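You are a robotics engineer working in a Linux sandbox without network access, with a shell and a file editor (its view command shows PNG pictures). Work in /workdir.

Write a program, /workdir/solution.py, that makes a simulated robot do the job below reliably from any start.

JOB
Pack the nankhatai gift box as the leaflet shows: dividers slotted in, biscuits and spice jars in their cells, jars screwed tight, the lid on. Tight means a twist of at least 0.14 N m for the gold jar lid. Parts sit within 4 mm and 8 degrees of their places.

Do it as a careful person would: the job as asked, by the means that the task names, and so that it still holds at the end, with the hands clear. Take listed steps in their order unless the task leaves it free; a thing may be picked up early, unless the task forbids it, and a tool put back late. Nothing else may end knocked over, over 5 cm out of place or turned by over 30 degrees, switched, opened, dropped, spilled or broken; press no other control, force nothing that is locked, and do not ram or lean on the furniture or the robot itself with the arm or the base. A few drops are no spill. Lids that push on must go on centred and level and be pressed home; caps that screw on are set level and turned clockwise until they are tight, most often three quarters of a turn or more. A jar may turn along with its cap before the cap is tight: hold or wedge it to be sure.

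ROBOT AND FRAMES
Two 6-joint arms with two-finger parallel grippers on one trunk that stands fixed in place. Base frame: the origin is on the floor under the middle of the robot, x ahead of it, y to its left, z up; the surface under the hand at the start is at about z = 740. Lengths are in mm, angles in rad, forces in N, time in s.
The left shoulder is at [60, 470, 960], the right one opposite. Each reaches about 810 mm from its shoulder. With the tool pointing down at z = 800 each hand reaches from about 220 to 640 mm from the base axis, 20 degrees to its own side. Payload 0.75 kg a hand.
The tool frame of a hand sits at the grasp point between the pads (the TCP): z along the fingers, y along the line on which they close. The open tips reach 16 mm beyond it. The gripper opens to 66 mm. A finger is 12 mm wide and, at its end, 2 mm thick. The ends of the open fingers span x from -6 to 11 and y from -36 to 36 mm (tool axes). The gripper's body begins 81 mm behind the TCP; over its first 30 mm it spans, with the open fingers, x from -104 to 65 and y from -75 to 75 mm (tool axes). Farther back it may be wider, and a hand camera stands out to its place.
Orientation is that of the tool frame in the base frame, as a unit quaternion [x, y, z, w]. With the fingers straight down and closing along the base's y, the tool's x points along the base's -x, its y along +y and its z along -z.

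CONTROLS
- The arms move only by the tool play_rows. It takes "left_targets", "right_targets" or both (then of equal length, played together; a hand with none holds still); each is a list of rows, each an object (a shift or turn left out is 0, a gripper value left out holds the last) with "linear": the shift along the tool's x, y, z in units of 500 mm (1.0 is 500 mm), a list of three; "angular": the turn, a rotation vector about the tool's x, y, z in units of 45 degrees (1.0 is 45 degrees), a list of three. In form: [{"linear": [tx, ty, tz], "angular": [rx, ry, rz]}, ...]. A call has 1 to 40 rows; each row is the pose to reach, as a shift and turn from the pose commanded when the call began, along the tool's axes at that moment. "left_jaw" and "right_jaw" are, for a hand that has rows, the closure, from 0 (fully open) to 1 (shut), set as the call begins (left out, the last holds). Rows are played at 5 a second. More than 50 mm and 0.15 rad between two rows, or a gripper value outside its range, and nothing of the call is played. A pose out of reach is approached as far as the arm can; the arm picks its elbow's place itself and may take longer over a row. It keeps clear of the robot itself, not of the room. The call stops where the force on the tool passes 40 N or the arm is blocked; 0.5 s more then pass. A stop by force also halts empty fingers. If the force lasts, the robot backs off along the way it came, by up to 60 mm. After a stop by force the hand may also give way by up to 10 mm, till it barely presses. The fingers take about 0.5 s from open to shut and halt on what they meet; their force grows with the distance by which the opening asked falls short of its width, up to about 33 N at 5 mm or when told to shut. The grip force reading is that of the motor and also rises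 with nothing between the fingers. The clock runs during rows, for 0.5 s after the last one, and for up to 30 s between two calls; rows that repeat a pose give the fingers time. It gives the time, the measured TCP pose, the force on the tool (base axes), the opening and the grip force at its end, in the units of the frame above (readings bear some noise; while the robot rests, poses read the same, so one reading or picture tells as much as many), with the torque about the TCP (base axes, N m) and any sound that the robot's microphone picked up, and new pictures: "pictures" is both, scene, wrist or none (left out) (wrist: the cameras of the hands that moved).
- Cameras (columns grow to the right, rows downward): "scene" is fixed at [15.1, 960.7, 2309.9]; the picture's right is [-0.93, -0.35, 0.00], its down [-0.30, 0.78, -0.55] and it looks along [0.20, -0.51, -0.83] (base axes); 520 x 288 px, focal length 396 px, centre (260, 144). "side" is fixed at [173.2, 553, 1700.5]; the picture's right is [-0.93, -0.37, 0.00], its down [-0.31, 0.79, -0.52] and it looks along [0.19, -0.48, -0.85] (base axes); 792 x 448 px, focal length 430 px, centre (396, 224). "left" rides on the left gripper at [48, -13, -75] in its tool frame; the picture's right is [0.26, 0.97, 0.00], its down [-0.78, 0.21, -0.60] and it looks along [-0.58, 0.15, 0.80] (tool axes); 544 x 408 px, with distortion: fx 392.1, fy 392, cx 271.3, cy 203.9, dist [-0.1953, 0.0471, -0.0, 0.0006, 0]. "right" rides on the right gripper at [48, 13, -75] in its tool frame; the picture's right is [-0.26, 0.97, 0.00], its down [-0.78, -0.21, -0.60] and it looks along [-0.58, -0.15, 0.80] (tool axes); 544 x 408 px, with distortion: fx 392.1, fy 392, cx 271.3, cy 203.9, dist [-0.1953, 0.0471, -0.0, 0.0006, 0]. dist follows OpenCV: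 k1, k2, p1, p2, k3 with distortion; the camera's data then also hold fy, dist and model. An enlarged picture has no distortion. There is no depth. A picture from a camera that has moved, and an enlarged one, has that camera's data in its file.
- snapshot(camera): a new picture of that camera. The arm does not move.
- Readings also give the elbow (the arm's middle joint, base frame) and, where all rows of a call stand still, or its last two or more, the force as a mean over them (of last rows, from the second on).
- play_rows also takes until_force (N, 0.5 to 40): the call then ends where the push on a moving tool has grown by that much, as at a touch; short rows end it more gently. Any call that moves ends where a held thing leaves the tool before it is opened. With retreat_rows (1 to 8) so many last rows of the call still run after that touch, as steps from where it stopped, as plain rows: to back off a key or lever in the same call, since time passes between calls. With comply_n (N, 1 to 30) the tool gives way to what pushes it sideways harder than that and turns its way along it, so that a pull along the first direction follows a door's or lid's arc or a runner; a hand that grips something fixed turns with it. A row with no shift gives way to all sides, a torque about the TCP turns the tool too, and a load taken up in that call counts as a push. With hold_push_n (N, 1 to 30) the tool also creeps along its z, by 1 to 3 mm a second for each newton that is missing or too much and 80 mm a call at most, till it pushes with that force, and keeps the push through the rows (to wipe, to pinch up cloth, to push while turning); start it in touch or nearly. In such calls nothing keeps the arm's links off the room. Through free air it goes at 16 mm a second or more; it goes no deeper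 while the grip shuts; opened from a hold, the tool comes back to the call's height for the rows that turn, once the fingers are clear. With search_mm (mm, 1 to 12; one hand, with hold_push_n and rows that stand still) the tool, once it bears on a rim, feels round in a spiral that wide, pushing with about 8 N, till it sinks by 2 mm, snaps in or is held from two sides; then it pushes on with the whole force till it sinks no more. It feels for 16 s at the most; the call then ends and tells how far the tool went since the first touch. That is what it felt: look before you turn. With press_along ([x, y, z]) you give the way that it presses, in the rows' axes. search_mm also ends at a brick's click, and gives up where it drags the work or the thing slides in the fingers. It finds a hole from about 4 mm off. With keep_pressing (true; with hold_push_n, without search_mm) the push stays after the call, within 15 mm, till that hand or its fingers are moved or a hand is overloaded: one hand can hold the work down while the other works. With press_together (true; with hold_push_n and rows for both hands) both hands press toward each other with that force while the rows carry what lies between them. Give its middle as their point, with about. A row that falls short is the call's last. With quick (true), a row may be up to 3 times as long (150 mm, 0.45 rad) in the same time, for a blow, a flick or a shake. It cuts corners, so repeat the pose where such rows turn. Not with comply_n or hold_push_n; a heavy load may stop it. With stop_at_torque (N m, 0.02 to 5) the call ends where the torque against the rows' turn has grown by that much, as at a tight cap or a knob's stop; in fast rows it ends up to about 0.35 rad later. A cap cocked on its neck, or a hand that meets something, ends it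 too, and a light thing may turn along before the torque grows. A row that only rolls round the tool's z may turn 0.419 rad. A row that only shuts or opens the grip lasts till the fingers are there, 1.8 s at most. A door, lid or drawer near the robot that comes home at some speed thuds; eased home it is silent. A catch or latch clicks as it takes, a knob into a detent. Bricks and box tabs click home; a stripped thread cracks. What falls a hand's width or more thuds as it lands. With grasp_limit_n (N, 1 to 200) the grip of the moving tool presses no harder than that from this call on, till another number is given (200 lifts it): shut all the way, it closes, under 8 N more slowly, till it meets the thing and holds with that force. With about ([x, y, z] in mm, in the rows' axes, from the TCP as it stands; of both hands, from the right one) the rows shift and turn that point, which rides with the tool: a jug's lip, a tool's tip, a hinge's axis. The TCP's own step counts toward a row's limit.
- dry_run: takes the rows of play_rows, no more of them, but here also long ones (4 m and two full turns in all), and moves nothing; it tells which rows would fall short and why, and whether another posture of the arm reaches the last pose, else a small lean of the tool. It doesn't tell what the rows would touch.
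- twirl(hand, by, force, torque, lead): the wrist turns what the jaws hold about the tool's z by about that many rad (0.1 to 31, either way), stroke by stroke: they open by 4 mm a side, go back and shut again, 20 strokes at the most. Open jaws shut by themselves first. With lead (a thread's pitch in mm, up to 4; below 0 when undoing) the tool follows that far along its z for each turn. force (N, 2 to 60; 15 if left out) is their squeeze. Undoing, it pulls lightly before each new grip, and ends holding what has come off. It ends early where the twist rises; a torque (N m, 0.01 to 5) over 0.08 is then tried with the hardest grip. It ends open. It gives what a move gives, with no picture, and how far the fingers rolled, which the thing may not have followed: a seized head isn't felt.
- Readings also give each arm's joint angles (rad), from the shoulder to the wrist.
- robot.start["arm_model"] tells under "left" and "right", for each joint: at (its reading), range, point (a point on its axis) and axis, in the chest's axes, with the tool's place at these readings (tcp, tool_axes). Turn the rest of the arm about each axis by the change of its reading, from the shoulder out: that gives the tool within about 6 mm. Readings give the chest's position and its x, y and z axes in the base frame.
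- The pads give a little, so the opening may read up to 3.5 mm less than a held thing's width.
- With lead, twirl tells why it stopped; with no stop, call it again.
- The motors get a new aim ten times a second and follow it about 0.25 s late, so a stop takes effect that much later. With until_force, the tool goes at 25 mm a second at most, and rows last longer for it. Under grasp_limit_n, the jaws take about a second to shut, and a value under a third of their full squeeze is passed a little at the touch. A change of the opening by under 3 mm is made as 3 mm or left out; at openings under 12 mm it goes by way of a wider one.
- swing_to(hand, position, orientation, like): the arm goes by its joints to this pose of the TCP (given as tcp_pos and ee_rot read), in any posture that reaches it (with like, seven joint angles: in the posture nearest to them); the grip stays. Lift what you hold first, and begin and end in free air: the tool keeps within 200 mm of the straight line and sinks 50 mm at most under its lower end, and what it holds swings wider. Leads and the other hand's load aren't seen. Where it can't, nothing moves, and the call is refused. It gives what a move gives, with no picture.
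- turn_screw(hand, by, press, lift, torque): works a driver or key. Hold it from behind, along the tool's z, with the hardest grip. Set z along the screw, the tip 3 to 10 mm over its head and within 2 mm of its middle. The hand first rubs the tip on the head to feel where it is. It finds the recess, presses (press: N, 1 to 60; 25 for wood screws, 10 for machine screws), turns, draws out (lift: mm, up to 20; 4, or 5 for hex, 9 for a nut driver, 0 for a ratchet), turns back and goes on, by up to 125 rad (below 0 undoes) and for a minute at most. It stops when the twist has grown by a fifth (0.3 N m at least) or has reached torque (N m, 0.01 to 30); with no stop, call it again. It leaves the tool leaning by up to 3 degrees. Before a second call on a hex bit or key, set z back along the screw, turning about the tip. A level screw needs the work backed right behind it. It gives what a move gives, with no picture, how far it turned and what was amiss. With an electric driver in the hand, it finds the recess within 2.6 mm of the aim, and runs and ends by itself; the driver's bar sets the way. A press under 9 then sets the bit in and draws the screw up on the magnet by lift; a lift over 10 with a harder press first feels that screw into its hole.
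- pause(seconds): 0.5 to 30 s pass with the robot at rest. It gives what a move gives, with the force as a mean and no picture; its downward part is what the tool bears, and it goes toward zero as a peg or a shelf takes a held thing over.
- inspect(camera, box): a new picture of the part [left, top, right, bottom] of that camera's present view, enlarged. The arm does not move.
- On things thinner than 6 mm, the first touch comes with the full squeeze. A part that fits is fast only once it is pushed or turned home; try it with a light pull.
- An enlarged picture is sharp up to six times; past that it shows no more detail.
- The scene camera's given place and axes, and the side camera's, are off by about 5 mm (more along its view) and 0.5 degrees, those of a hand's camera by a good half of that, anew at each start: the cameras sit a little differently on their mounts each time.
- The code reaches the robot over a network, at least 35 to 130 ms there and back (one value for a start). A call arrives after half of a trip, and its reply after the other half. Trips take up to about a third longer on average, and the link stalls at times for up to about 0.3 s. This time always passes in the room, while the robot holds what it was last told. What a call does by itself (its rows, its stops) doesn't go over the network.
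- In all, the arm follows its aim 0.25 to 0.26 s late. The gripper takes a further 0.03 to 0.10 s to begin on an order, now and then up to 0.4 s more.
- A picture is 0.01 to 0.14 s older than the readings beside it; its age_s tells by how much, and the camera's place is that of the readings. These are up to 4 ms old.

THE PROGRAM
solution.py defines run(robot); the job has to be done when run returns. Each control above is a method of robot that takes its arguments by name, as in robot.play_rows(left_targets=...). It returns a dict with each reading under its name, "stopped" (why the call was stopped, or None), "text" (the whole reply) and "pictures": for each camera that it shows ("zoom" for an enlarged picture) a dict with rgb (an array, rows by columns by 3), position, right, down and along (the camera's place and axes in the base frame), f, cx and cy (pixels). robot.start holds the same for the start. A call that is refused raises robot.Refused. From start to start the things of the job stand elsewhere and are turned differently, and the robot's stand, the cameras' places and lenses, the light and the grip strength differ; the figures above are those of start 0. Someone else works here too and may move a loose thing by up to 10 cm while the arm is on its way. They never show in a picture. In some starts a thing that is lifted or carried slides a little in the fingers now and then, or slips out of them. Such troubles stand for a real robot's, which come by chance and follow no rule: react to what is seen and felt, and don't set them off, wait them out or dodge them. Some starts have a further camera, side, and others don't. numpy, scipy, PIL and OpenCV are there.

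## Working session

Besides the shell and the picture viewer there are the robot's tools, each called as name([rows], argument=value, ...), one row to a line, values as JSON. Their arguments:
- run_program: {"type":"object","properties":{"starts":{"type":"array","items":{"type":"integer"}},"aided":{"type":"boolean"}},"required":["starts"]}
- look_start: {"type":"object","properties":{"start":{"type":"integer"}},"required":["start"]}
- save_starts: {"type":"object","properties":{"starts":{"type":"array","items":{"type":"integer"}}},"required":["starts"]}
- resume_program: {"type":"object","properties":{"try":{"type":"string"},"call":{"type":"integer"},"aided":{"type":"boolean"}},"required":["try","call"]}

Start 0 reads:
t: 0.0
left_tcp_pos: [336.1, 107.2, 984.7]
left_ee_rot: [0.002, 1.0, 0.006, -0.004]
left_ft_force: [-0.5, 0.0, 0.3]
left_torque: [-0.01, 0.06, 0.0]
left_finger_gap: 65.9
left_grip_force: 0.0
left_joint angles: [0.922, 0.36, 0.0, 1.33, 0.0, 1.468, 0.916]
left_elbow: [158.1, 342.1, 1220.1]
right_tcp_pos: [377.9, -175.7, 991.6]
right_ee_rot: [-0.003, 1.0, -0.006, -0.005]
right_ft_force: [0.8, -0.4, 0.2]
right_torque: [0.0, 0.01, -0.01]
right_finger_gap: 65.9
right_grip_force: 0.1
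right_joint angles: [0.747, 0.278, 0.0, 1.431, 0.0, 1.45, 0.742]
right_elbow: [162.1, -374.9, 1232.0]
chest position: [0.2, 0.1, 960.0]
chest axes: [[1.0, 0.0, 0.0], [0.0, 1.0, 0.0], [0.0, 0.0, 1.0]]
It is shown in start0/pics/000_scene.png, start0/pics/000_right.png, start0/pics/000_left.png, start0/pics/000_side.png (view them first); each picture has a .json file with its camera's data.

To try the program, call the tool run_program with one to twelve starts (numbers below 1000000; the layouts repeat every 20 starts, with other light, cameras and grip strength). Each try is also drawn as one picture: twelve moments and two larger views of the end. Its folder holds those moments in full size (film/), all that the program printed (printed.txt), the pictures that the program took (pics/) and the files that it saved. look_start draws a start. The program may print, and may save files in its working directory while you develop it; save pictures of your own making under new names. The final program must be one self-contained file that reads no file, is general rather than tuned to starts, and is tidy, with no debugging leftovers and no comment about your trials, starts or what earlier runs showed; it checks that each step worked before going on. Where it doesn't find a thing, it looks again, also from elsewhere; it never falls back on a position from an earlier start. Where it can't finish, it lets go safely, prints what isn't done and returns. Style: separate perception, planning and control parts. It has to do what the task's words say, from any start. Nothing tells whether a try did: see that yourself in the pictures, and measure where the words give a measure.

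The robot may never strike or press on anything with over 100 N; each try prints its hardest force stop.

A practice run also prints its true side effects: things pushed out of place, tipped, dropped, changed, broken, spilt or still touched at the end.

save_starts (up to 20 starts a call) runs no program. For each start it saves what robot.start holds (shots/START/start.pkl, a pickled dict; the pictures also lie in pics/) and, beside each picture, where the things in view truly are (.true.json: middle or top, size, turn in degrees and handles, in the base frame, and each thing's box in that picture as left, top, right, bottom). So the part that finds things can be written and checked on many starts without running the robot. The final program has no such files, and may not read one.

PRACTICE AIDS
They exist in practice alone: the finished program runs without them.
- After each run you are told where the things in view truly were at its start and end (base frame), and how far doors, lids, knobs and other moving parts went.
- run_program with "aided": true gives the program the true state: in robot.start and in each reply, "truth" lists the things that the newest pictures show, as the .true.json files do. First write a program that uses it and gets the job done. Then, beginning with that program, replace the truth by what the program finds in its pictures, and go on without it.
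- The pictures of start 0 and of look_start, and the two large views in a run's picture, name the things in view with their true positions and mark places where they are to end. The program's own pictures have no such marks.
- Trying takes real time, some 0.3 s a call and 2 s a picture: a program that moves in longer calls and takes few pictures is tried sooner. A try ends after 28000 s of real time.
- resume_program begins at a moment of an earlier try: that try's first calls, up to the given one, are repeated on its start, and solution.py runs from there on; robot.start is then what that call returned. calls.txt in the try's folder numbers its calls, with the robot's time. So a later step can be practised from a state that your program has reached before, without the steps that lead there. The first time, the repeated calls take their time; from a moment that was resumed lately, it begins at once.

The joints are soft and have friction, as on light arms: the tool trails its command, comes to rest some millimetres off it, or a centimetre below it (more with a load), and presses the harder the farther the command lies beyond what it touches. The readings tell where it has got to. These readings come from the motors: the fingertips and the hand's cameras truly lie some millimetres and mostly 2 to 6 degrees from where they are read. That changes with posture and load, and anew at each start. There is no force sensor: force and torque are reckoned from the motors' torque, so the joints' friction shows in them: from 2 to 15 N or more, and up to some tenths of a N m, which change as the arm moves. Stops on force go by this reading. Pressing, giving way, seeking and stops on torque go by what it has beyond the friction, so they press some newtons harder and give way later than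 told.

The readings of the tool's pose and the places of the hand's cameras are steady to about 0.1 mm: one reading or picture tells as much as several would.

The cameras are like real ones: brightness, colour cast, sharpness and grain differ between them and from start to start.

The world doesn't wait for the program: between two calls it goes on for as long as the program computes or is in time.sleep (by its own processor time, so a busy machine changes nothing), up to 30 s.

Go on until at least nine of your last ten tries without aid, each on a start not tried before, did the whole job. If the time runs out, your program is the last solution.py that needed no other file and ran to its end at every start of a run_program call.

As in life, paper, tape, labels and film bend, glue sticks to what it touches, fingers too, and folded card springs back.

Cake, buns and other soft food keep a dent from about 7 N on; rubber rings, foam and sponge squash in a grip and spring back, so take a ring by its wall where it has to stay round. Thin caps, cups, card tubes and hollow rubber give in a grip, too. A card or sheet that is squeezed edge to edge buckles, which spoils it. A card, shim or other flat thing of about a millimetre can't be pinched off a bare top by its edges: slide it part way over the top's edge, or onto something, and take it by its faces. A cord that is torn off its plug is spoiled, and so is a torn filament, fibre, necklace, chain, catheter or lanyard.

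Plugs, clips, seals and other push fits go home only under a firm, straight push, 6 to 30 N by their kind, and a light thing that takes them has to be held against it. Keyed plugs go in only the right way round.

```bash
cd /workdir; ls -laR . | head -100; nproc; free -g; python3 -c "import cv2, scipy, numpy; print(cv2.__version__, scipy.__version__, numpy.__version__)"; pip list 2>/dev/null
```

```text
.:
total 16
drwxr-xr-x  4 agent agent 4096 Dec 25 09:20 .
drwxr-xr-x 22 root  root  4096 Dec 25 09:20 ..
drwxr-xr-x  2 agent agent 4096 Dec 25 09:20 pics
drwxr-xr-x  3 agent agent 4096 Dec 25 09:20 start0

./pics:
total 8
drwxr-xr-x 2 agent agent 4096 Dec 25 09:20 .
drwxr-xr-x 4 agent agent 4096 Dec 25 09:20 ..

./start0:
total 12
drwxr-xr-x 3 agent agent 4096 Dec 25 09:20 .
drwxr-xr-x 4 agent agent 4096 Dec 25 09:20 ..
drwxr-xr-x 2 agent agent 4096 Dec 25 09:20 pics

./start0/pics:
total 1216
drwxr-xr-x 2 agent agent   4096 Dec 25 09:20 .
drwxr-xr-x 3 agent agent   4096 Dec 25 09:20 ..
-rw-r--r-- 1 agent agent    269 Jan  1  1970 000_left.json
-rw-r--r-- 1 agent agent 273457 Jan  1  1970 000_left.png
-rw-r--r-- 1 agent agent    274 Jan  1  1970 000_right.json
-rw-r--r-- 1 agent agent 272081 Jan  1  1970 000_right.png
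-rw-r--r-- 1 agent agent    196 Jan  1  1970 000_scene.json
-rw-r--r-- 1 agent agent 224708 Jan  1  1970 000_scene.png
-rw-r--r-- 1 agent agent    197 Jan  1  1970 000_side.json
-rw-r--r-- 1 agent agent 443535 Jan  1  1970 000_side.png
2
               total        used        free      shared  buff/cache   available
Mem:               3           0           3           0           0           3
Swap:              0           0           0
4.12.0 1.16.1 2.3.5
```

View /workdir/start0/pics/000_scene.png

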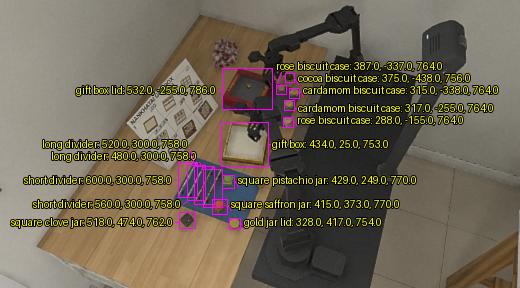

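View /workdir/start0/pics/000_side.png

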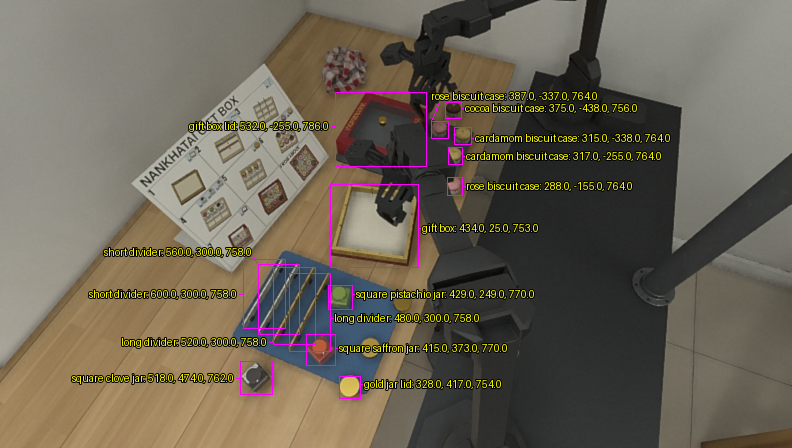

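View /workdir/start0/pics/000_left.png

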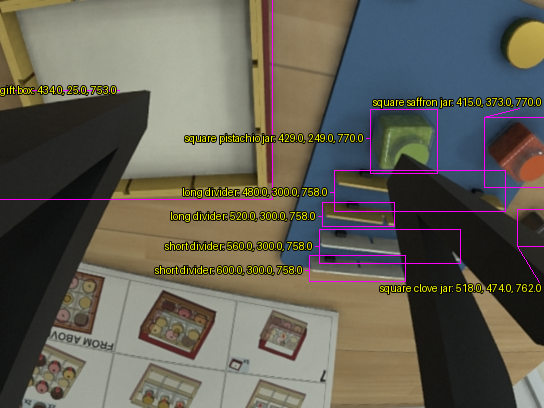

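View /workdir/start0/pics/000_right.png

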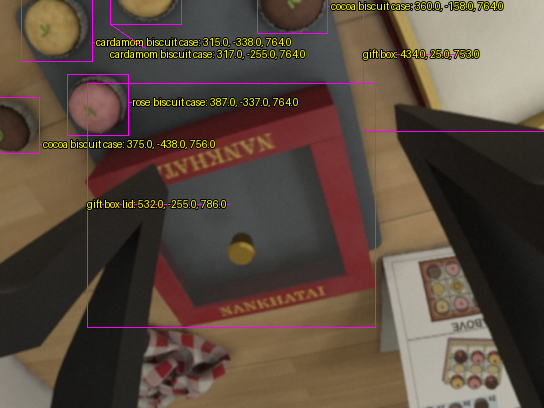

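save_starts(starts=[0,1,2,3,4,5,6,7,8,9,10,11,12,13,14,15,16,17,18,19])

```text
shots/0: start.pkl, pics/000_scene.true.json, pics/000_right.true.json, pics/000_left.true.json, pics/000_side.true.json
shots/1: start.pkl, pics/000_scene.true.json, pics/000_right.true.json, pics/000_left.true.json, pics/000_side.true.json
shots/2: start.pkl, pics/000_scene.true.json, pics/000_right.true.json, pics/000_left.true.json, pics/000_side.true.json
shots/3: start.pkl, pics/000_scene.true.json, pics/000_right.true.json, pics/000_left.true.json, pics/000_side.true.json
shots/4: start.pkl, pics/000_scene.true.json, pics/000_right.true.json, pics/000_left.true.json, pics/000_side.true.json
shots/5: start.pkl, pics/000_scene.true.json, pics/000_right.true.json, pics/000_left.true.json, pics/000_side.true.json
shots/6: start.pkl, pics/000_scene.true.json, pics/000_right.true.json, pics/000_left.true.json, pics/000_side.true.json
shots/7: start.pkl, pics/000_scene.true.json, pics/000_right.true.json, pics/000_left.true.json, pics/000_side.true.json
shots/8: start.pkl, pics/000_scene.true.json, pics/000_right.true.json, pics/000_left.true.json, pics/000_side.true.json
shots/9: start.pkl, pics/000_scene.true.json, pics/000_right.true.json, pics/000_left.true.json, pics/000_side.true.json
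shots/10: start.pkl, pics/000_scene.true.json, pics/000_right.true.json, pics/000_left.true.json, pics/000_side.true.json
shots/11: start.pkl, pics/000_scene.true.json, pics/000_right.true.json, pics/000_left.true.json, pics/000_side.true.json
shots/12: start.pkl, pics/000_scene.true.json, pics/000_right.true.json, pics/000_left.true.json, pics/000_side.true.json
shots/13: start.pkl, pics/000_scene.true.json, pics/000_right.true.json, pics/000_left.true.json, pics/000_side.true.json
shots/14: start.pkl, pics/000_scene.true.json, pics/000_right.true.json, pics/000_left.true.json, pics/000_side.true.json
shots/15: start.pkl, pics/000_scene.true.json, pics/000_right.true.json, pics/000_left.true.json, pics/000_side.true.json
shots/16: start.pkl, pics/000_scene.true.json, pics/000_right.true.json, pics/000_left.true.json, pics/000_side.true.json
shots/17: start.pkl, pics/000_scene.true.json, pics/000_right.true.json, pics/000_left.true.json, pics/000_side.true.json
shots/18: start.pkl, pics/000_scene.true.json, pics/000_right.true.json, pics/000_left.true.json, pics/000_side.true.json
shots/19: start.pkl, pics/000_scene.true.json, pics/000_right.true.json, pics/000_left.true.json, pics/000_side.true.json
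```

```bash
cd /workdir; cat start0/pics/*.json; ls -R shots | head -40
```

```text
{"position": [289.6, 92.9, 1059.3], "right": [-0.2507, 0.968, 0.0126], "down": [0.7817, 0.1947, 0.5924], "along": [0.571, 0.1584, -0.8055], "f": 392.1, "cx": 271.3, "cy": 203.9, "fy": 392.0, "dist": [-0.1953, 0.0471, -0.0, 0.0006, 0], "model": "radial", "age_s": 0.034}{"position": [329.6, -162.2, 1067.0], "right": [0.253, 0.9673, -0.0153], "down": [0.7829, -0.1954, 0.5906], "along": [0.5684, -0.1614, -0.8068], "f": 392.1, "cx": 271.3, "cy": 203.9, "fy": 392.0, "dist": [-0.1953, 0.0471, -0.0, 0.0006, 0], "model": "radial", "age_s": 0.023}{"position": [15.1, 960.7, 2309.9], "right": [-0.9349, -0.3549, 0.0], "down": [-0.2963, 0.7805, -0.5504], "along": [0.1953, -0.5146, -0.8349], "f": 395.6, "cx": 260.0, "cy": 144.0, "age_s": 0.036}{"position": [173.2, 553.0, 1700.5], "right": [-0.9308, -0.3656, 0.0], "down": [-0.3121, 0.7945, -0.5209], "along": [0.1904, -0.4848, -0.8536], "f": 430.1, "cx": 396.0, "cy": 224.0, "age_s": 0.034}shots:
0
1
10
11
12
13
14
15
16
17
18
19
2
3
4
5
6
7
8
9

shots/0:
pics
start.pkl

shots/0/pics:
000_left.json
000_left.png
000_left.true.json
000_right.json
000_right.png
000_right.true.json
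000_scene.json
000_scene.png
000_scene.true.json
000_side.json
000_side.png
000_side.true.json
```

```bash
cd /workdir; cat shots/0/pics/000_scene.true.json; echo; python3 -c "
import pickle
s=pickle.load(open('shots/0/start.pkl','rb'))
for k,v in s.items():
    if k=='pictures':
        for c,p in v.items(): print(c,{a:(b if a!='rgb' else b.shape) for a,b in p.items()})
    else: print(k,':',v)
"
```

```text
{"time_s": 0.0, "things": [{"name": "gift box", "centre": [434.0, 25.0, 753.0], "size": [212.0, 197.0, 27.0], "yaw": -77.0, "tilt": 0, "foot_top_z": [740.0, 767.0], "box": [221, 122, 268, 166]}, {"name": "long divider", "centre": [480.0, 300.0, 758.0], "size": [192.0, 3.0, 21.0], "yaw": -90.0, "tilt": 0, "foot_top_z": [748.0, 769.0], "box": [203, 169, 222, 207]}, {"name": "long divider", "centre": [520.0, 300.0, 758.0], "size": [192.0, 3.0, 21.0], "yaw": -90.0, "tilt": 0, "foot_top_z": [748.0, 769.0], "box": [194, 166, 214, 204]}, {"name": "short divider", "centre": [560.0, 300.0, 758.0], "size": [177.0, 3.0, 21.0], "yaw": -90.0, "tilt": 180, "foot_top_z": [748.0, 769.0], "box": [187, 165, 205, 200]}, {"name": "short divider", "centre": [600.0, 300.0, 758.0], "size": [177.0, 3.0, 21.0], "yaw": -90.0, "tilt": 180, "foot_top_z": [748.0, 769.0], "box": [178, 162, 197, 197]}, {"name": "square saffron jar", "centre": [415.0, 373.0, 770.0], "size": [46.0, 46.0, 44.0], "yaw": -23.0, "tilt": 0, "foot_top_z": [748.0, 792.0], "box": [212, 199, 227, 214]}, {"name": "square pistachio jar", "centre": [429.0, 249.0, 770.0], "size": [46.0, 46.0, 44.0], "yaw": -77.0, "tilt": 0, "foot_top_z": [748.0, 792.0], "box": [222, 175, 234, 188]}, {"name": "square clove jar", "centre": [518.0, 474.0, 762.0], "size": [46.0, 46.0, 44.0], "yaw": 68.0, "tilt": 0, "foot_top_z": [740.0, 784.0], "box":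 [179, 212, 195, 228]}, {"name": "cardamom biscuit case", "centre": [315.0, -338.0, 764.0], "size": [49.0, 49.0, 33.0], "yaw": 177.0, "tilt": 0, "foot_top_z": [748.0, 781.0], "box": [289, 88, 299, 98]}, {"name": "rose biscuit case", "centre": [288.0, -155.0, 764.0], "size": [49.0, 49.0, 33.0], "yaw": -90.0, "tilt": 0, "foot_top_z": [748.0, 781.0], "box": [283, 117, 293, 127]}, {"name": "cocoa biscuit case", "centre": [375.0, -438.0, 756.0], "size": [49.0, 49.0, 33.0], "yaw": -171.0, "tilt": 0, "foot_top_z": [740.0, 773.0], "box": [285, 73, 294, 82]}, {"name": "cocoa biscuit case", "centre": [360.0, -158.0, 764.0], "size": [49.0, 49.0, 33.0], "yaw": 47.0, "tilt": 0, "foot_top_z": [748.0, 781.0]}, {"name": "rose biscuit case", "centre": [387.0, -337.0, 764.0], "size": [49.0, 49.0, 33.0], "yaw": -90.0, "tilt": 0, "foot_top_z": [748.0, 781.0], "box": [276, 85, 286, 94]}, {"name": "cardamom biscuit case", "centre": [317.0, -255.0, 764.0], "size": [49.0, 49.0, 33.0], "yaw": -90.0, "tilt": 0, "foot_top_z": [748.0, 781.0], "box": [284, 100, 294, 110]}, {"name": "gift box lid", "centre": [532.0, -255.0, 786.0], "size": [211.0, 196.0, 76.0], "yaw": -90.0, "tilt": 0, "foot_top_z": [748.0, 824.0], "box": [222, 68, 272, 109]}, {"name": "gold jar lid", "centre": [328.0, 417.0, 754.0], "size": [42.0, 42.0, 12.0], "yaw": -39.0, "tilt": 0, "foot_top_z": [748.0, 760.0], "box": [229, 218, 240, 229]}]}
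stopped : None
text : t: 0.0
left_tcp_pos: [336.1, 107.2, 984.7]
left_ee_rot: [0.002, 1.0, 0.006, -0.004]
left_ft_force: [-0.5, 0.0, 0.3]
left_torque: [-0.01, 0.06, 0.0]
left_finger_gap: 65.9
left_grip_force: 0.0
left_joint angles: [0.922, 0.36, 0.0, 1.33, 0.0, 1.468, 0.916]
left_elbow: [158.1, 342.1, 1220.1]
right_tcp_pos: [377.9, -175.7, 991.6]
right_ee_rot: [-0.003, 1.0, -0.006, -0.005]
right_ft_force: [0.8, -0.4, 0.2]
right_torque: [0.0, 0.01, -0.01]
right_finger_gap: 65.9
right_grip_force: 0.1
right_joint angles: [0.747, 0.278, 0.0, 1.431, 0.0, 1.45, 0.742]
right_elbow: [162.1, -374.9, 1232.0]
chest position: [0.2, 0.1, 960.0]
chest axes: [[1.0, 0.0, 0.0], [0.0, 1.0, 0.0], [0.0, 0.0, 1.0]]
t : 0.0
left_tcp_pos : [336.1, 107.2, 984.7]
left_ee_rot : [0.002, 1.0, 0.006, -0.004]
left_ft_force : [-0.5, 0.0, 0.3]
left_torque : [-0.01, 0.06, 0.0]
left_finger_gap : 65.9
left_grip_force : 0.0
left_joint angles : [0.922, 0.36, 0.0, 1.33, 0.0, 1.468, 0.916]
left_elbow : [158.1, 342.1, 1220.1]
right_tcp_pos : [377.9, -175.7, 991.6]
right_ee_rot : [-0.003, 1.0, -0.006, -0.005]
right_ft_force : [0.8, -0.4, 0.2]
right_torque : [0.0, 0.01, -0.01]
right_finger_gap : 65.9
right_grip_force : 0.1
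right_joint angles : [0.747, 0.278, 0.0, 1.431, 0.0, 1.45, 0.742]
right_elbow : [162.1, -374.9, 1232.0]
chest position : [0.2, 0.1, 960.0]
chest axes : [[1.0, 0.0, 0.0], [0.0, 1.0, 0.0], [0.0, 0.0, 1.0]]
scene {'position': array([  15.1,  960.7, 2309.9]), 'right': array([-0.9349, -0.3549,  0.    ]), 'down': array([-0.2963,  0.7805, -0.5504]), 'along': array([ 0.1953, -0.5146, -0.8349]), 'f': 395.6, 'cx': 260.0, 'cy': 144.0, 'age_s': 0.036, 'rgb': (288, 520, 3)}
right {'position': array([ 329.6, -162.2, 1067. ]), 'right': array([ 0.253 ,  0.9673, -0.0153]), 'down': array([ 0.7829, -0.1954,  0.5906]), 'along': array([ 0.5684, -0.1614, -0.8068]), 'f': 392.1, 'cx': 271.3, 'cy': 203.9, 'fy': 392.0, 'dist': array([-0.1953,  0.0471, -0.    ,  0.0006,  0.    ]), 'model': 'radial', 'age_s': 0.023, 'rgb': (408, 544, 3)}
left {'position': array([ 289.6,   92.9, 1059.3]), 'right': array([-0.2507,  0.968 ,  0.0126]), 'down': array([0.7817, 0.1947, 0.5924]), 'along': array([ 0.571 ,  0.1584, -0.8055]), 'f': 392.1, 'cx': 271.3, 'cy': 203.9, 'fy': 392.0, 'dist': array([-0.1953,  0.0471, -0.    ,  0.0006,  0.    ]), 'model': 'radial', 'age_s': 0.034, 'rgb': (408, 544, 3)}
side {'position': array([ 173.2,  553. , 1700.5]), 'right': array([-0.9308, -0.3656,  0.    ]), 'down': array([-0.3121,  0.7945, -0.5209]), 'along': array([ 0.1904, -0.4848, -0.8536]), 'f': 430.1, 'cx': 396.0, 'cy': 224.0, 'age_s': 0.034, 'rgb': (448, 792, 3)}
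arm_model : {'left': {'at': [0.92066, 0.35919, 0.0, 1.33064, -0.00017, 1.4673, 0.9163], 'range': [[-3.05433, 3.05433], [-1.81514, 1.22173], [0.0, 0.0], [0.03491, 3.10669], [-3.05433, 3.05433], [-1.8326, 2.19911], [-3.05433, 3.05433]], 'point': [[60.0, 470.0, -48.0], [60.0, 470.0, 0.0], [60.0, 470.0, 0.0], [157.6, 341.7, 259.9], [277.8, 183.6, 236.2], [337.9, 104.6, 224.3], [336.9, 105.9, 119.6]], 'axis': [[0.0, 0.0, -1.0], [0.796, 0.6053, 0.0], [0.0, 0.0, 0.0], [0.796, 0.6053, 0.0], [-0.601, 0.7904, 0.1188], [0.796, 0.6053, 0.0002], [0.0092, -0.0125, 0.9999]], 'slides': [False, False, False, False, False, False, False], 'tcp': [336.1, 107.1, 24.6], 'tool_axes': [[-1.0, 0.0036, 0.0085], [0.0037, 0.9999, 0.0125], [-0.0084, 0.0125, -0.9999]]}, 'right': {'at': [0.74718, 0.27681, 0.0, 1.43117, -0.00035, 1.45037, 0.74159], 'range': [[-3.05433, 3.05433], [-1.81514, 1.22173], [0.0, 0.0], [0.03491, 3.10669], [-3.05433, 3.05433], [-1.8326, 2.19911], [-3.05433, 3.05433]], 'point': [[60.0, -470.0, -48.1], [60.0, -470.0, 0.0], [60.0, -470.0, 0.0], [162.2, -375.4, 272.3], [307.5, -240.7, 245.0], [380.2, -173.4, 231.3], [378.9, -174.6, 126.6]], 'axis': [[0.0, 0.0, 1.0], [-0.6795, 0.7336, 0.0], [0.0, 0.0, 0.0], [-0.6795, 0.7336, 0.0], [0.7268, 0.6732, -0.1367], [-0.6796, 0.7336, -0.0004], [-0.0119, -0.0116, -0.9999]], 'slides': [False, False, False, False, False, False, False], 'tcp': [377.9, -175.7, 31.6], 'tool_axes': [[-0.9999, -0.0048, 0.0112], [-0.005, 0.9999, -0.0115], [-0.0111, -0.0116, -0.9999]]}}
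```

```bash
cd /workdir; cat > show_truth.py <<'E'
import json,pickle,glob
for s in range(20):
    T={}
    st=pickle.load(open(f'shots/{s}/start.pkl','rb'))
    print('== start',s, list(st['pictures']), st['left_tcp_pos'], st['right_tcp_pos'], st['chest position'], st['pictures']['scene']['position'], st['pictures']['scene']['f'], st['pictures']['left']['f'])
    for f in glob.glob(f'shots/{s}/pics/*.true.json'):
        for t in json.load(open(f))['things']:
            T[(t['name'],tuple(t['centre']))]=t
    for k in sorted(T):
        t=T[k]; print('  ',t['name'],t['centre'],t['size'],t['yaw'],t['tilt'],t['foot_top_z'], {a:b for a,b in t.items() if a not in('name','centre','size','yaw','tilt','foot_top_z','box')} or '')
E
python3 show_truth.py | head -120
```

```text
== start 0 ['scene', 'right', 'left', 'side'] [336.1, 107.2, 984.7] [377.9, -175.7, 991.6] [0.2, 0.1, 960.0] [  15.1  960.7 2309.9] 395.6 392.1
   cardamom biscuit case [315.0, -338.0, 764.0] [49.0, 49.0, 33.0] 177.0 0 [748.0, 781.0] 
   cardamom biscuit case [317.0, -255.0, 764.0] [49.0, 49.0, 33.0] -90.0 0 [748.0, 781.0] 
   cocoa biscuit case [360.0, -158.0, 764.0] [49.0, 49.0, 33.0] 47.0 0 [748.0, 781.0] 
   cocoa biscuit case [375.0, -438.0, 756.0] [49.0, 49.0, 33.0] -171.0 0 [740.0, 773.0] 
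   gift box [434.0, 25.0, 753.0] [212.0, 197.0, 27.0] -77.0 0 [740.0, 767.0] 
   gift box lid [532.0, -255.0, 786.0] [211.0, 196.0, 76.0] -90.0 0 [748.0, 824.0] 
   gold jar lid [328.0, 417.0, 754.0] [42.0, 42.0, 12.0] -39.0 0 [748.0, 760.0] 
   long divider [480.0, 300.0, 758.0] [192.0, 3.0, 21.0] -90.0 0 [748.0, 769.0] 
   long divider [520.0, 300.0, 758.0] [192.0, 3.0, 21.0] -90.0 0 [748.0, 769.0] 
   rose biscuit case [288.0, -155.0, 764.0] [49.0, 49.0, 33.0] -90.0 0 [748.0, 781.0] 
   rose biscuit case [387.0, -337.0, 764.0] [49.0, 49.0, 33.0] -90.0 0 [748.0, 781.0] 
   short divider [560.0, 300.0, 758.0] [177.0, 3.0, 21.0] -90.0 180 [748.0, 769.0] 
   short divider [600.0, 300.0, 758.0] [177.0, 3.0, 21.0] -90.0 180 [748.0, 769.0] 
   square clove jar [518.0, 474.0, 762.0] [46.0, 46.0, 44.0] 68.0 0 [740.0, 784.0] 
   square pistachio jar [429.0, 249.0, 770.0] [46.0, 46.0, 44.0] -77.0 0 [748.0, 792.0] 
   square saffron jar [415.0, 373.0, 770.0] [46.0, 46.0, 44.0] -23.0 0 [748.0, 792.0] 
== start 1 ['scene', 'right', 'left', 'side'] [351.7, 7.3, 980.8] [409.2, -378.6, 998.1] [0.1, 0.0, 960.1] [-207.2 1199.1 1945.9] 395.6 392.1
   cardamom biscuit case [317.0, -355.0, 764.0] [49.0, 49.0, 33.0] -90.0 0 [748.0, 781.0] 
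   cardamom biscuit case [335.0, -536.0, 756.0] [49.0, 49.0, 33.0] -153.0 0 [740.0, 773.0] 
   cocoa biscuit case [317.0, -437.0, 764.0] [49.0, 49.0, 33.0] -90.0 0 [748.0, 781.0] 
   cocoa biscuit case [387.0, -273.0, 764.0] [49.0, 49.0, 33.0] -90.0 0 [748.0, 781.0] 
   gift box [498.0, -83.0, 753.0] [212.0, 197.0, 27.0] -93.0 0 [740.0, 767.0] 
   gift box lid [532.0, -355.0, 786.0] [211.0, 196.0, 76.0] -90.0 0 [748.0, 824.0] 
   gold jar lid [558.0, 393.0, 746.0] [42.0, 42.0, 12.0] -176.0 0 [740.0, 752.0] 
   long divider [490.0, 185.0, 758.0] [192.0, 3.0, 21.0] -94.0 0 [748.0, 769.0] 
   long divider [530.0, 182.0, 758.0] [192.0, 3.0, 21.0] -94.0 0 [748.0, 769.0] 
   rose biscuit case [300.0, -246.0, 764.0] [49.0, 49.0, 33.0] -34.0 0 [748.0, 781.0] 
   rose biscuit case [494.0, -531.0, 756.0] [49.0, 49.0, 33.0] -166.0 0 [740.0, 773.0] 
   short divider [570.0, 180.0, 758.0] [177.0, 3.0, 21.0] -94.0 180 [748.0, 769.0] 
   short divider [610.0, 177.0, 758.0] [177.0, 3.0, 21.0] -94.0 180 [748.0, 769.0] 
   square clove jar [333.0, 306.0, 770.0] [46.0, 46.0, 44.0] -135.0 0 [748.0, 792.0] 
   square pistachio jar [371.0, 91.0, 770.0] [46.0, 46.0, 44.0] 80.0 0 [748.0, 792.0] 
   square saffron jar [443.0, 233.0, 770.0] [46.0, 46.0, 44.0] -1.0 0 [748.0, 792.0] 
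== start 2 ['scene', 'right', 'left', 'side'] [266.5, 112.2, 1081.2] [265.9, -111.9, 1062.2] [0.1, -0.1, 960.1] [ 160.8  741.7 1475.4] 305.4 392.1
   cardamom biscuit case [295.0, -272.0, 764.0] [49.0, 49.0, 33.0] -123.0 0 [748.0, 781.0] 
   cardamom biscuit case [388.0, -284.0, 764.0] [49.0, 49.0, 33.0] 73.0 0 [748.0, 781.0] 
   cocoa biscuit case [342.0, -363.0, 764.0] [49.0, 49.0, 33.0] 77.0 0 [748.0, 781.0] 
   cocoa biscuit case [387.0, -173.0, 764.0] [49.0, 49.0, 33.0] -90.0 0 [748.0, 781.0] 
   gift box [524.0, 40.0, 753.0] [212.0, 197.0, 27.0] 177.0 0 [740.0, 767.0] 
   gift box lid [532.0, -255.0, 786.0] [211.0, 196.0, 76.0] -90.0 0 [748.0, 824.0] 
   gold jar lid [485.0, 453.0, 746.0] [42.0, 42.0, 12.0] -129.0 0 [740.0, 752.0] 
   long divider [480.0, 300.0, 758.0] [192.0, 3.0, 21.0] -90.0 0 [748.0, 769.0] 
   long divider [520.0, 300.0, 758.0] [192.0, 3.0, 21.0] -90.0 0 [748.0, 769.0] 
   rose biscuit case [277.0, -144.0, 762.0] [49.0, 49.0, 33.0] 40.0 18 [736.0, 788.0] 
   rose biscuit case [445.0, -425.0, 756.0] [49.0, 49.0, 33.0] 7.0 0 [740.0, 773.0] 
   short divider [560.0, 300.0, 758.0] [177.0, 3.0, 21.0] -90.0 180 [748.0, 769.0] 
   short divider [600.0, 300.0, 758.0] [177.0, 3.0, 21.0] -90.0 180 [748.0, 769.0] 
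   square clove jar [413.0, 289.0, 770.0] [46.0, 46.0, 44.0] 18.0 0 [748.0, 792.0] 
   square pistachio jar [433.0, 212.0, 770.0] [46.0, 46.0, 44.0] 151.0 0 [748.0, 792.0] 
   square saffron jar [310.0, 452.0, 762.0] [46.0, 46.0, 44.0] -90.0 0 [740.0, 784.0] 
== start 3 ['scene', 'right', 'left', 'side'] [341.8, 84.9, 1007.4] [379.2, -249.6, 1011.2] [0.1, 0.1, 960.0] [-477.3  907.3 2114. ] 395.6 392.1
   cardamom biscuit case [305.0, -487.0, 756.0] [49.0, 49.0, 33.0] 104.0 0 [740.0, 773.0] 
   cardamom biscuit case [324.0, -309.0, 764.0] [49.0, 49.0, 33.0] -88.0 0 [748.0, 781.0] 
   cocoa biscuit case [326.0, -391.0, 764.0] [49.0, 49.0, 33.0] -88.0 0 [748.0, 781.0] 
   cocoa biscuit case [392.0, -225.0, 764.0] [49.0, 49.0, 33.0] -88.0 0 [748.0, 781.0] 
   gift box [513.0, -26.0, 753.0] [212.0, 197.0, 27.0] 83.0 0 [740.0, 767.0] 
   gift box lid [542.0, -359.0, 786.0] [211.0, 196.0, 76.0] -86.0 0 [748.0, 824.0] 
   gold jar lid [359.0, 401.0, 746.0] [42.0, 42.0, 12.0] 180.0 0 [740.0, 752.0] 
   long divider [480.0, 250.0, 758.0] [192.0, 3.0, 21.0] -90.0 0 [748.0, 769.0] 
   long divider [520.0, 250.0, 758.0] [192.0, 3.0, 21.0] -90.0 0 [748.0, 769.0] 
   rose biscuit case [282.0, -222.0, 762.0] [49.0, 49.0, 33.0] -97.0 18 [738.0, 787.0] 
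   rose biscuit case [391.0, -341.0, 764.0] [49.0, 49.0, 33.0] 96.0 0 [748.0, 781.0] 
   short divider [560.0, 250.0, 758.0] [177.0, 3.0, 21.0] -90.0 180 [748.0, 769.0] 
   short divider [600.0, 250.0, 758.0] [177.0, 3.0, 21.0] -90.0 180 [748.0, 769.0] 
   square clove jar [458.0, 409.0, 762.0] [46.0, 46.0, 44.0] -81.0 0 [740.0, 784.0] 
   square pistachio jar [410.0, 170.0, 770.0] [46.0, 46.0, 44.0] -90.0 0 [748.0, 792.0] 
   square saffron jar [419.0, 258.0, 770.0] [46.0, 46.0, 44.0] -73.0 0 [748.0, 792.0] 
== start 4 ['scene', 'right', 'left', 'side'] [327.0, 132.9, 1056.9] [386.7, -156.0, 981.2] [-0.0, 0.0, 960.2] [  64.5 -647.8 2001.8] 386.3 392.1
   cardamom biscuit case [405.0, -327.0, 764.0] [49.0, 49.0, 33.0] 114.0 0 [748.0, 781.0] 
   cardamom biscuit case [487.0, -305.0, 764.0] [49.0, 49.0, 33.0] -90.0 0 [748.0, 781.0] 
   cocoa biscuit case [426.0, -474.0, 756.0] [49.0, 49.0, 33.0] 139.0 0 [740.0, 773.0] 
   cocoa biscuit case [487.0, -223.0, 764.0] [49.0, 49.0, 33.0] -90.0 0 [748.0, 781.0] 
   gift box [554.0, -53.0, 753.0] [212.0, 197.0, 27.0] -89.0 0 [740.0, 767.0] 
   gift box lid [632.0, -305.0, 786.0] [211.0, 196.0, 76.0] -90.0 0 [748.0, 824.0] 
   gold jar lid [622.0, 449.0, 746.0] [42.0, 42.0, 12.0] -18.0 0 [740.0, 752.0] 
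   long divider [582.0, 232.0, 758.0] [192.0, 3.0, 21.0] -89.0 0 [748.0, 769.0] 
   long divider [622.0, 233.0, 758.0] [192.0, 3.0, 21.0] -89.0 0 [748.0, 769.0] 
   rose biscuit case [378.0, -190.0, 762.0] [49.0, 49.0, 33.0] 125.0 19 [736.0, 789.0] 
   rose biscuit case [487.0, -387.0, 764.0] [49.0, 49.0, 33.0] -90.0 0 [748.0, 781.0] 
   short divider [662.0, 234.0, 758.0] [177.0, 3.0, 21.0] -89.0 180 [748.0, 769.0] 
   short divider [702.0, 235.0, 758.0] [177.0, 3.0, 21.0] -89.0 180 [748.0, 769.0] 
   square clove jar [398.0, 401.0, 762.0] [46.0, 46.0, 44.0] -41.0 0 [740.0, 784.0] 
   square pistachio jar [514.0, 150.0, 770.0] [46.0, 46.0, 44.0] -89.0 0 [748.0, 792.0] 
   square saffron jar [458.0, 238.0, 770.0] [46.0, 46.0, 44.0] 120.0 0 [748.0, 792.0] 
== start 5 ['scene', 'right', 'left', 'side'] [342.7, 239.3, 1026.9] [278.9, -73.7, 1061.7] [-0.2, -0.1, 960.1] [-413.  1120.9 2110.9] 395.6 392.1
   cardamom biscuit case [317.0, -205.0, 764.0] [49.0, 49.0, 33.0] -90.0 0 [748.0, 781.0] 
   cardamom biscuit case [387.0, -205.0, 764.0] [49.0, 49.0, 33.0] -90.0 0 [748.0, 781.0] 
   cocoa biscuit case [348.0, -299.0, 764.0] [49.0, 49.0, 33.0] -177.0 0 [748.0, 781.0] 
   cocoa biscuit case [387.0, -123.0, 764.0] [49.0, 49.0, 33.0] -90.0 0 [748.0, 781.0] 
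   gift box [494.0, 73.0, 753.0] [212.0, 197.0, 27.0] -164.0 0 [740.0, 767.0] 
   gift box lid [532.0, -205.0, 786.0] [211.0, 196.0, 76.0] -90.0 0 [748.0, 824.0] 
   gold jar lid [299.0, 504.0, 746.0] [42.0, 42.0, 12.0] -98.0 0 [740.0, 752.0] 
   long divider [490.0, 344.0, 758.0] [192.0, 3.0, 21.0] -91.0 0 [748.0, 769.0] 
   long divider [530.0, 343.0, 758.0] [192.0, 3.0, 21.0] -91.0 0 [748.0, 769.0] 
   rose biscuit case [295.0, -374.0, 756.0] [49.0, 49.0, 33.0] -165.0 0 [740.0, 773.0] 
   rose biscuit case [317.0, -123.0, 764.0] [49.0, 49.0, 33.0] -90.0 0 [748.0, 781.0] 
   short divider [570.0, 342.0, 758.0] [177.0, 3.0, 21.0] -91.0 180 [748.0, 769.0] 
   short divider [610.0, 341.0, 758.0] [177.0, 3.0, 21.0] -91.0 180 [748.0, 769.0] 
   square clove jar [331.0, 353.0, 770.0] [46.0, 46.0, 44.0] 99.0 0 [748.0, 792.0] 
   square pistachio jar [445.0, 268.0, 770.0] [46.0, 46.0, 44.0] -99.0 0 [748.0, 792.0] 
   square saffron jar [420.0, 346.0, 770.0] [46.0, 46.0, 44.0] -91.0 0 [748.0, 792.0] 
== start 6 ['scene', 'right', 'left', 'side'] [394.6, 220.8, 1018.4] [316.8, -155.4, 1031.6] [0.0, -0.0, 959.9] [ 160.6  557.8 1673.7] 284.8 392.1
   cardamom biscuit case [296.0, -253.0, 764.0] [49.0, 49.0, 33.0] -1.0 0 [748.0, 781.0] 
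   cardamom biscuit case [457.0, -415.0, 756.0] [49.0, 49.0, 33.0] -94.0 0 [740.0, 773.0] 
   cocoa biscuit case [303.0, -372.0, 764.0] [49.0, 49.0, 33.0] -45.0 0 [748.0, 781.0] 
   cocoa biscuit case [387.0, -173.0, 764.0] [49.0, 49.0, 33.0] -90.0 0 [748.0, 781.0] 
   gift box [494.0, 45.0, 753.0] [212.0, 197.0, 27.0] -94.0 0 [740.0, 767.0] 
   gift box lid [532.0, -255.0, 786.0] [211.0, 196.0, 76.0] -90.0 0 [748.0, 824.0] 
   gold jar lid [330.0, 380.0, 754.0] [42.0, 42.0, 12.0] 90.0 0 [748.0, 760.0] 
   long divider [480.0, 300.0, 758.0] [192.0, 3.0, 21.0] -90.0 0 [748.0, 769.0] 
   long divider [520.0, 300.0, 758.0] [192.0, 3.0, 21.0] -90.0 0 [748.0, 769.0] 
   rose biscuit case [307.0, -135.0, 764.0] [49.0, 49.0, 33.0] 37.0 0 [748.0, 781.0] 
   rose biscuit case [387.0, -337.0, 764.0] [49.0, 49.0, 33.0] -90.0 0 [748.0, 781.0] 
   short divider [560.0, 300.0, 758.0] [177.0, 3.0, 21.0] -90.0 180 [748.0, 769.0] 
   short divider [600.0, 300.0, 758.0] [177.0, 3.0, 21.0] -90.0 180 [748.0, 769.0] 
   square clove jar [401.0, 445.0, 766.0] [46.0, 46.0, 44.0] -41.0 10 [739.0, 793.0] 
   square pistachio jar [433.0, 207.0, 770.0] [46.0, 46.0, 44.0] 14.0 0 [748.0, 792.0] 
   square saffron jar [324.0, 454.0, 762.0] [46.0, 46.0, 44.0] 10.0 0 [740.0, 784.0] 
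== start 7 ['scene', 'right', 'left', 'side'] [451.8, 305.6, 1002.2] [346.7, -60.3, 990.4] [-0.0, 0.0, 960.1] [-338.7  806.7 1802.3] 395.6 392.1Traceback (most recent call last):
  File "/workdir/show_truth.py", line 10, in <module>
    t=T[k]; print('  ',t['name'],t['centre'],t['size'],t['yaw'],t['tilt'],t['foot_top_z'], {a:b for a,b in t.items() if a not in('name','centre','size','yaw','tilt','foot_top_z','box')} or '')
            ~~~~~^^^^^^^^^^^^^^^^^^^^^^^^^^^^^^^^^^^^^^^^^^^^^^^^^^^^^^^^^^^^^^^^^^^^^^^^^^^^^^^^^^^^^^^^^^^^^^^^^^^^^^^^^^^^^^^^^^^^^^^^^^^^^^^^^^^^^^^^^^^^^^^^^^^^^^^^^^^^^^^^^^^^^^^^^^^^^^^
BrokenPipeError: [Errno 32] Broken pipe
```

```bash
cd /workdir; cat > mont.py <<'E'
import sys,cv2,numpy as np
def mont(files,out,cols,scale=1.0):
    ims=[cv2.imread(f) if isinstance(f,str) else f for f in files]
    ims=[cv2.resize(i,None,fx=scale,fy=scale,interpolation=cv2.INTER_AREA if scale<1 else cv2.INTER_CUBIC) for i in ims]
    h=max(i.shape[0] for i in ims); w=max(i.shape[1] for i in ims)
    rows=(len(ims)+cols-1)//cols
    M=np.zeros((rows*h,cols*w,3),np.uint8)
    for k,i in enumerate(ims):
        r,c=divmod(k,cols); M[r*h:r*h+i.shape[0],c*w:c*w+i.shape[1]]=i
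        if isinstance(files[k],str): cv2.putText(M,'/'.join(files[k].split('/')[-3:]).replace('/pics','').replace('.png',''),(c*w+3,r*h+14),0,0.45,(0,255,255),1)
    cv2.imwrite(out,M)
if __name__=='__main__':
    mont(sys.argv[4:],sys.argv[1],int(sys.argv[2]),float(sys.argv[3]))
E
mkdir -p v; python3 mont.py v/a.png 2 1.0 shots/{0,1,2,3,4,5}/pics/000_side.png
```

```text
(no output)
```

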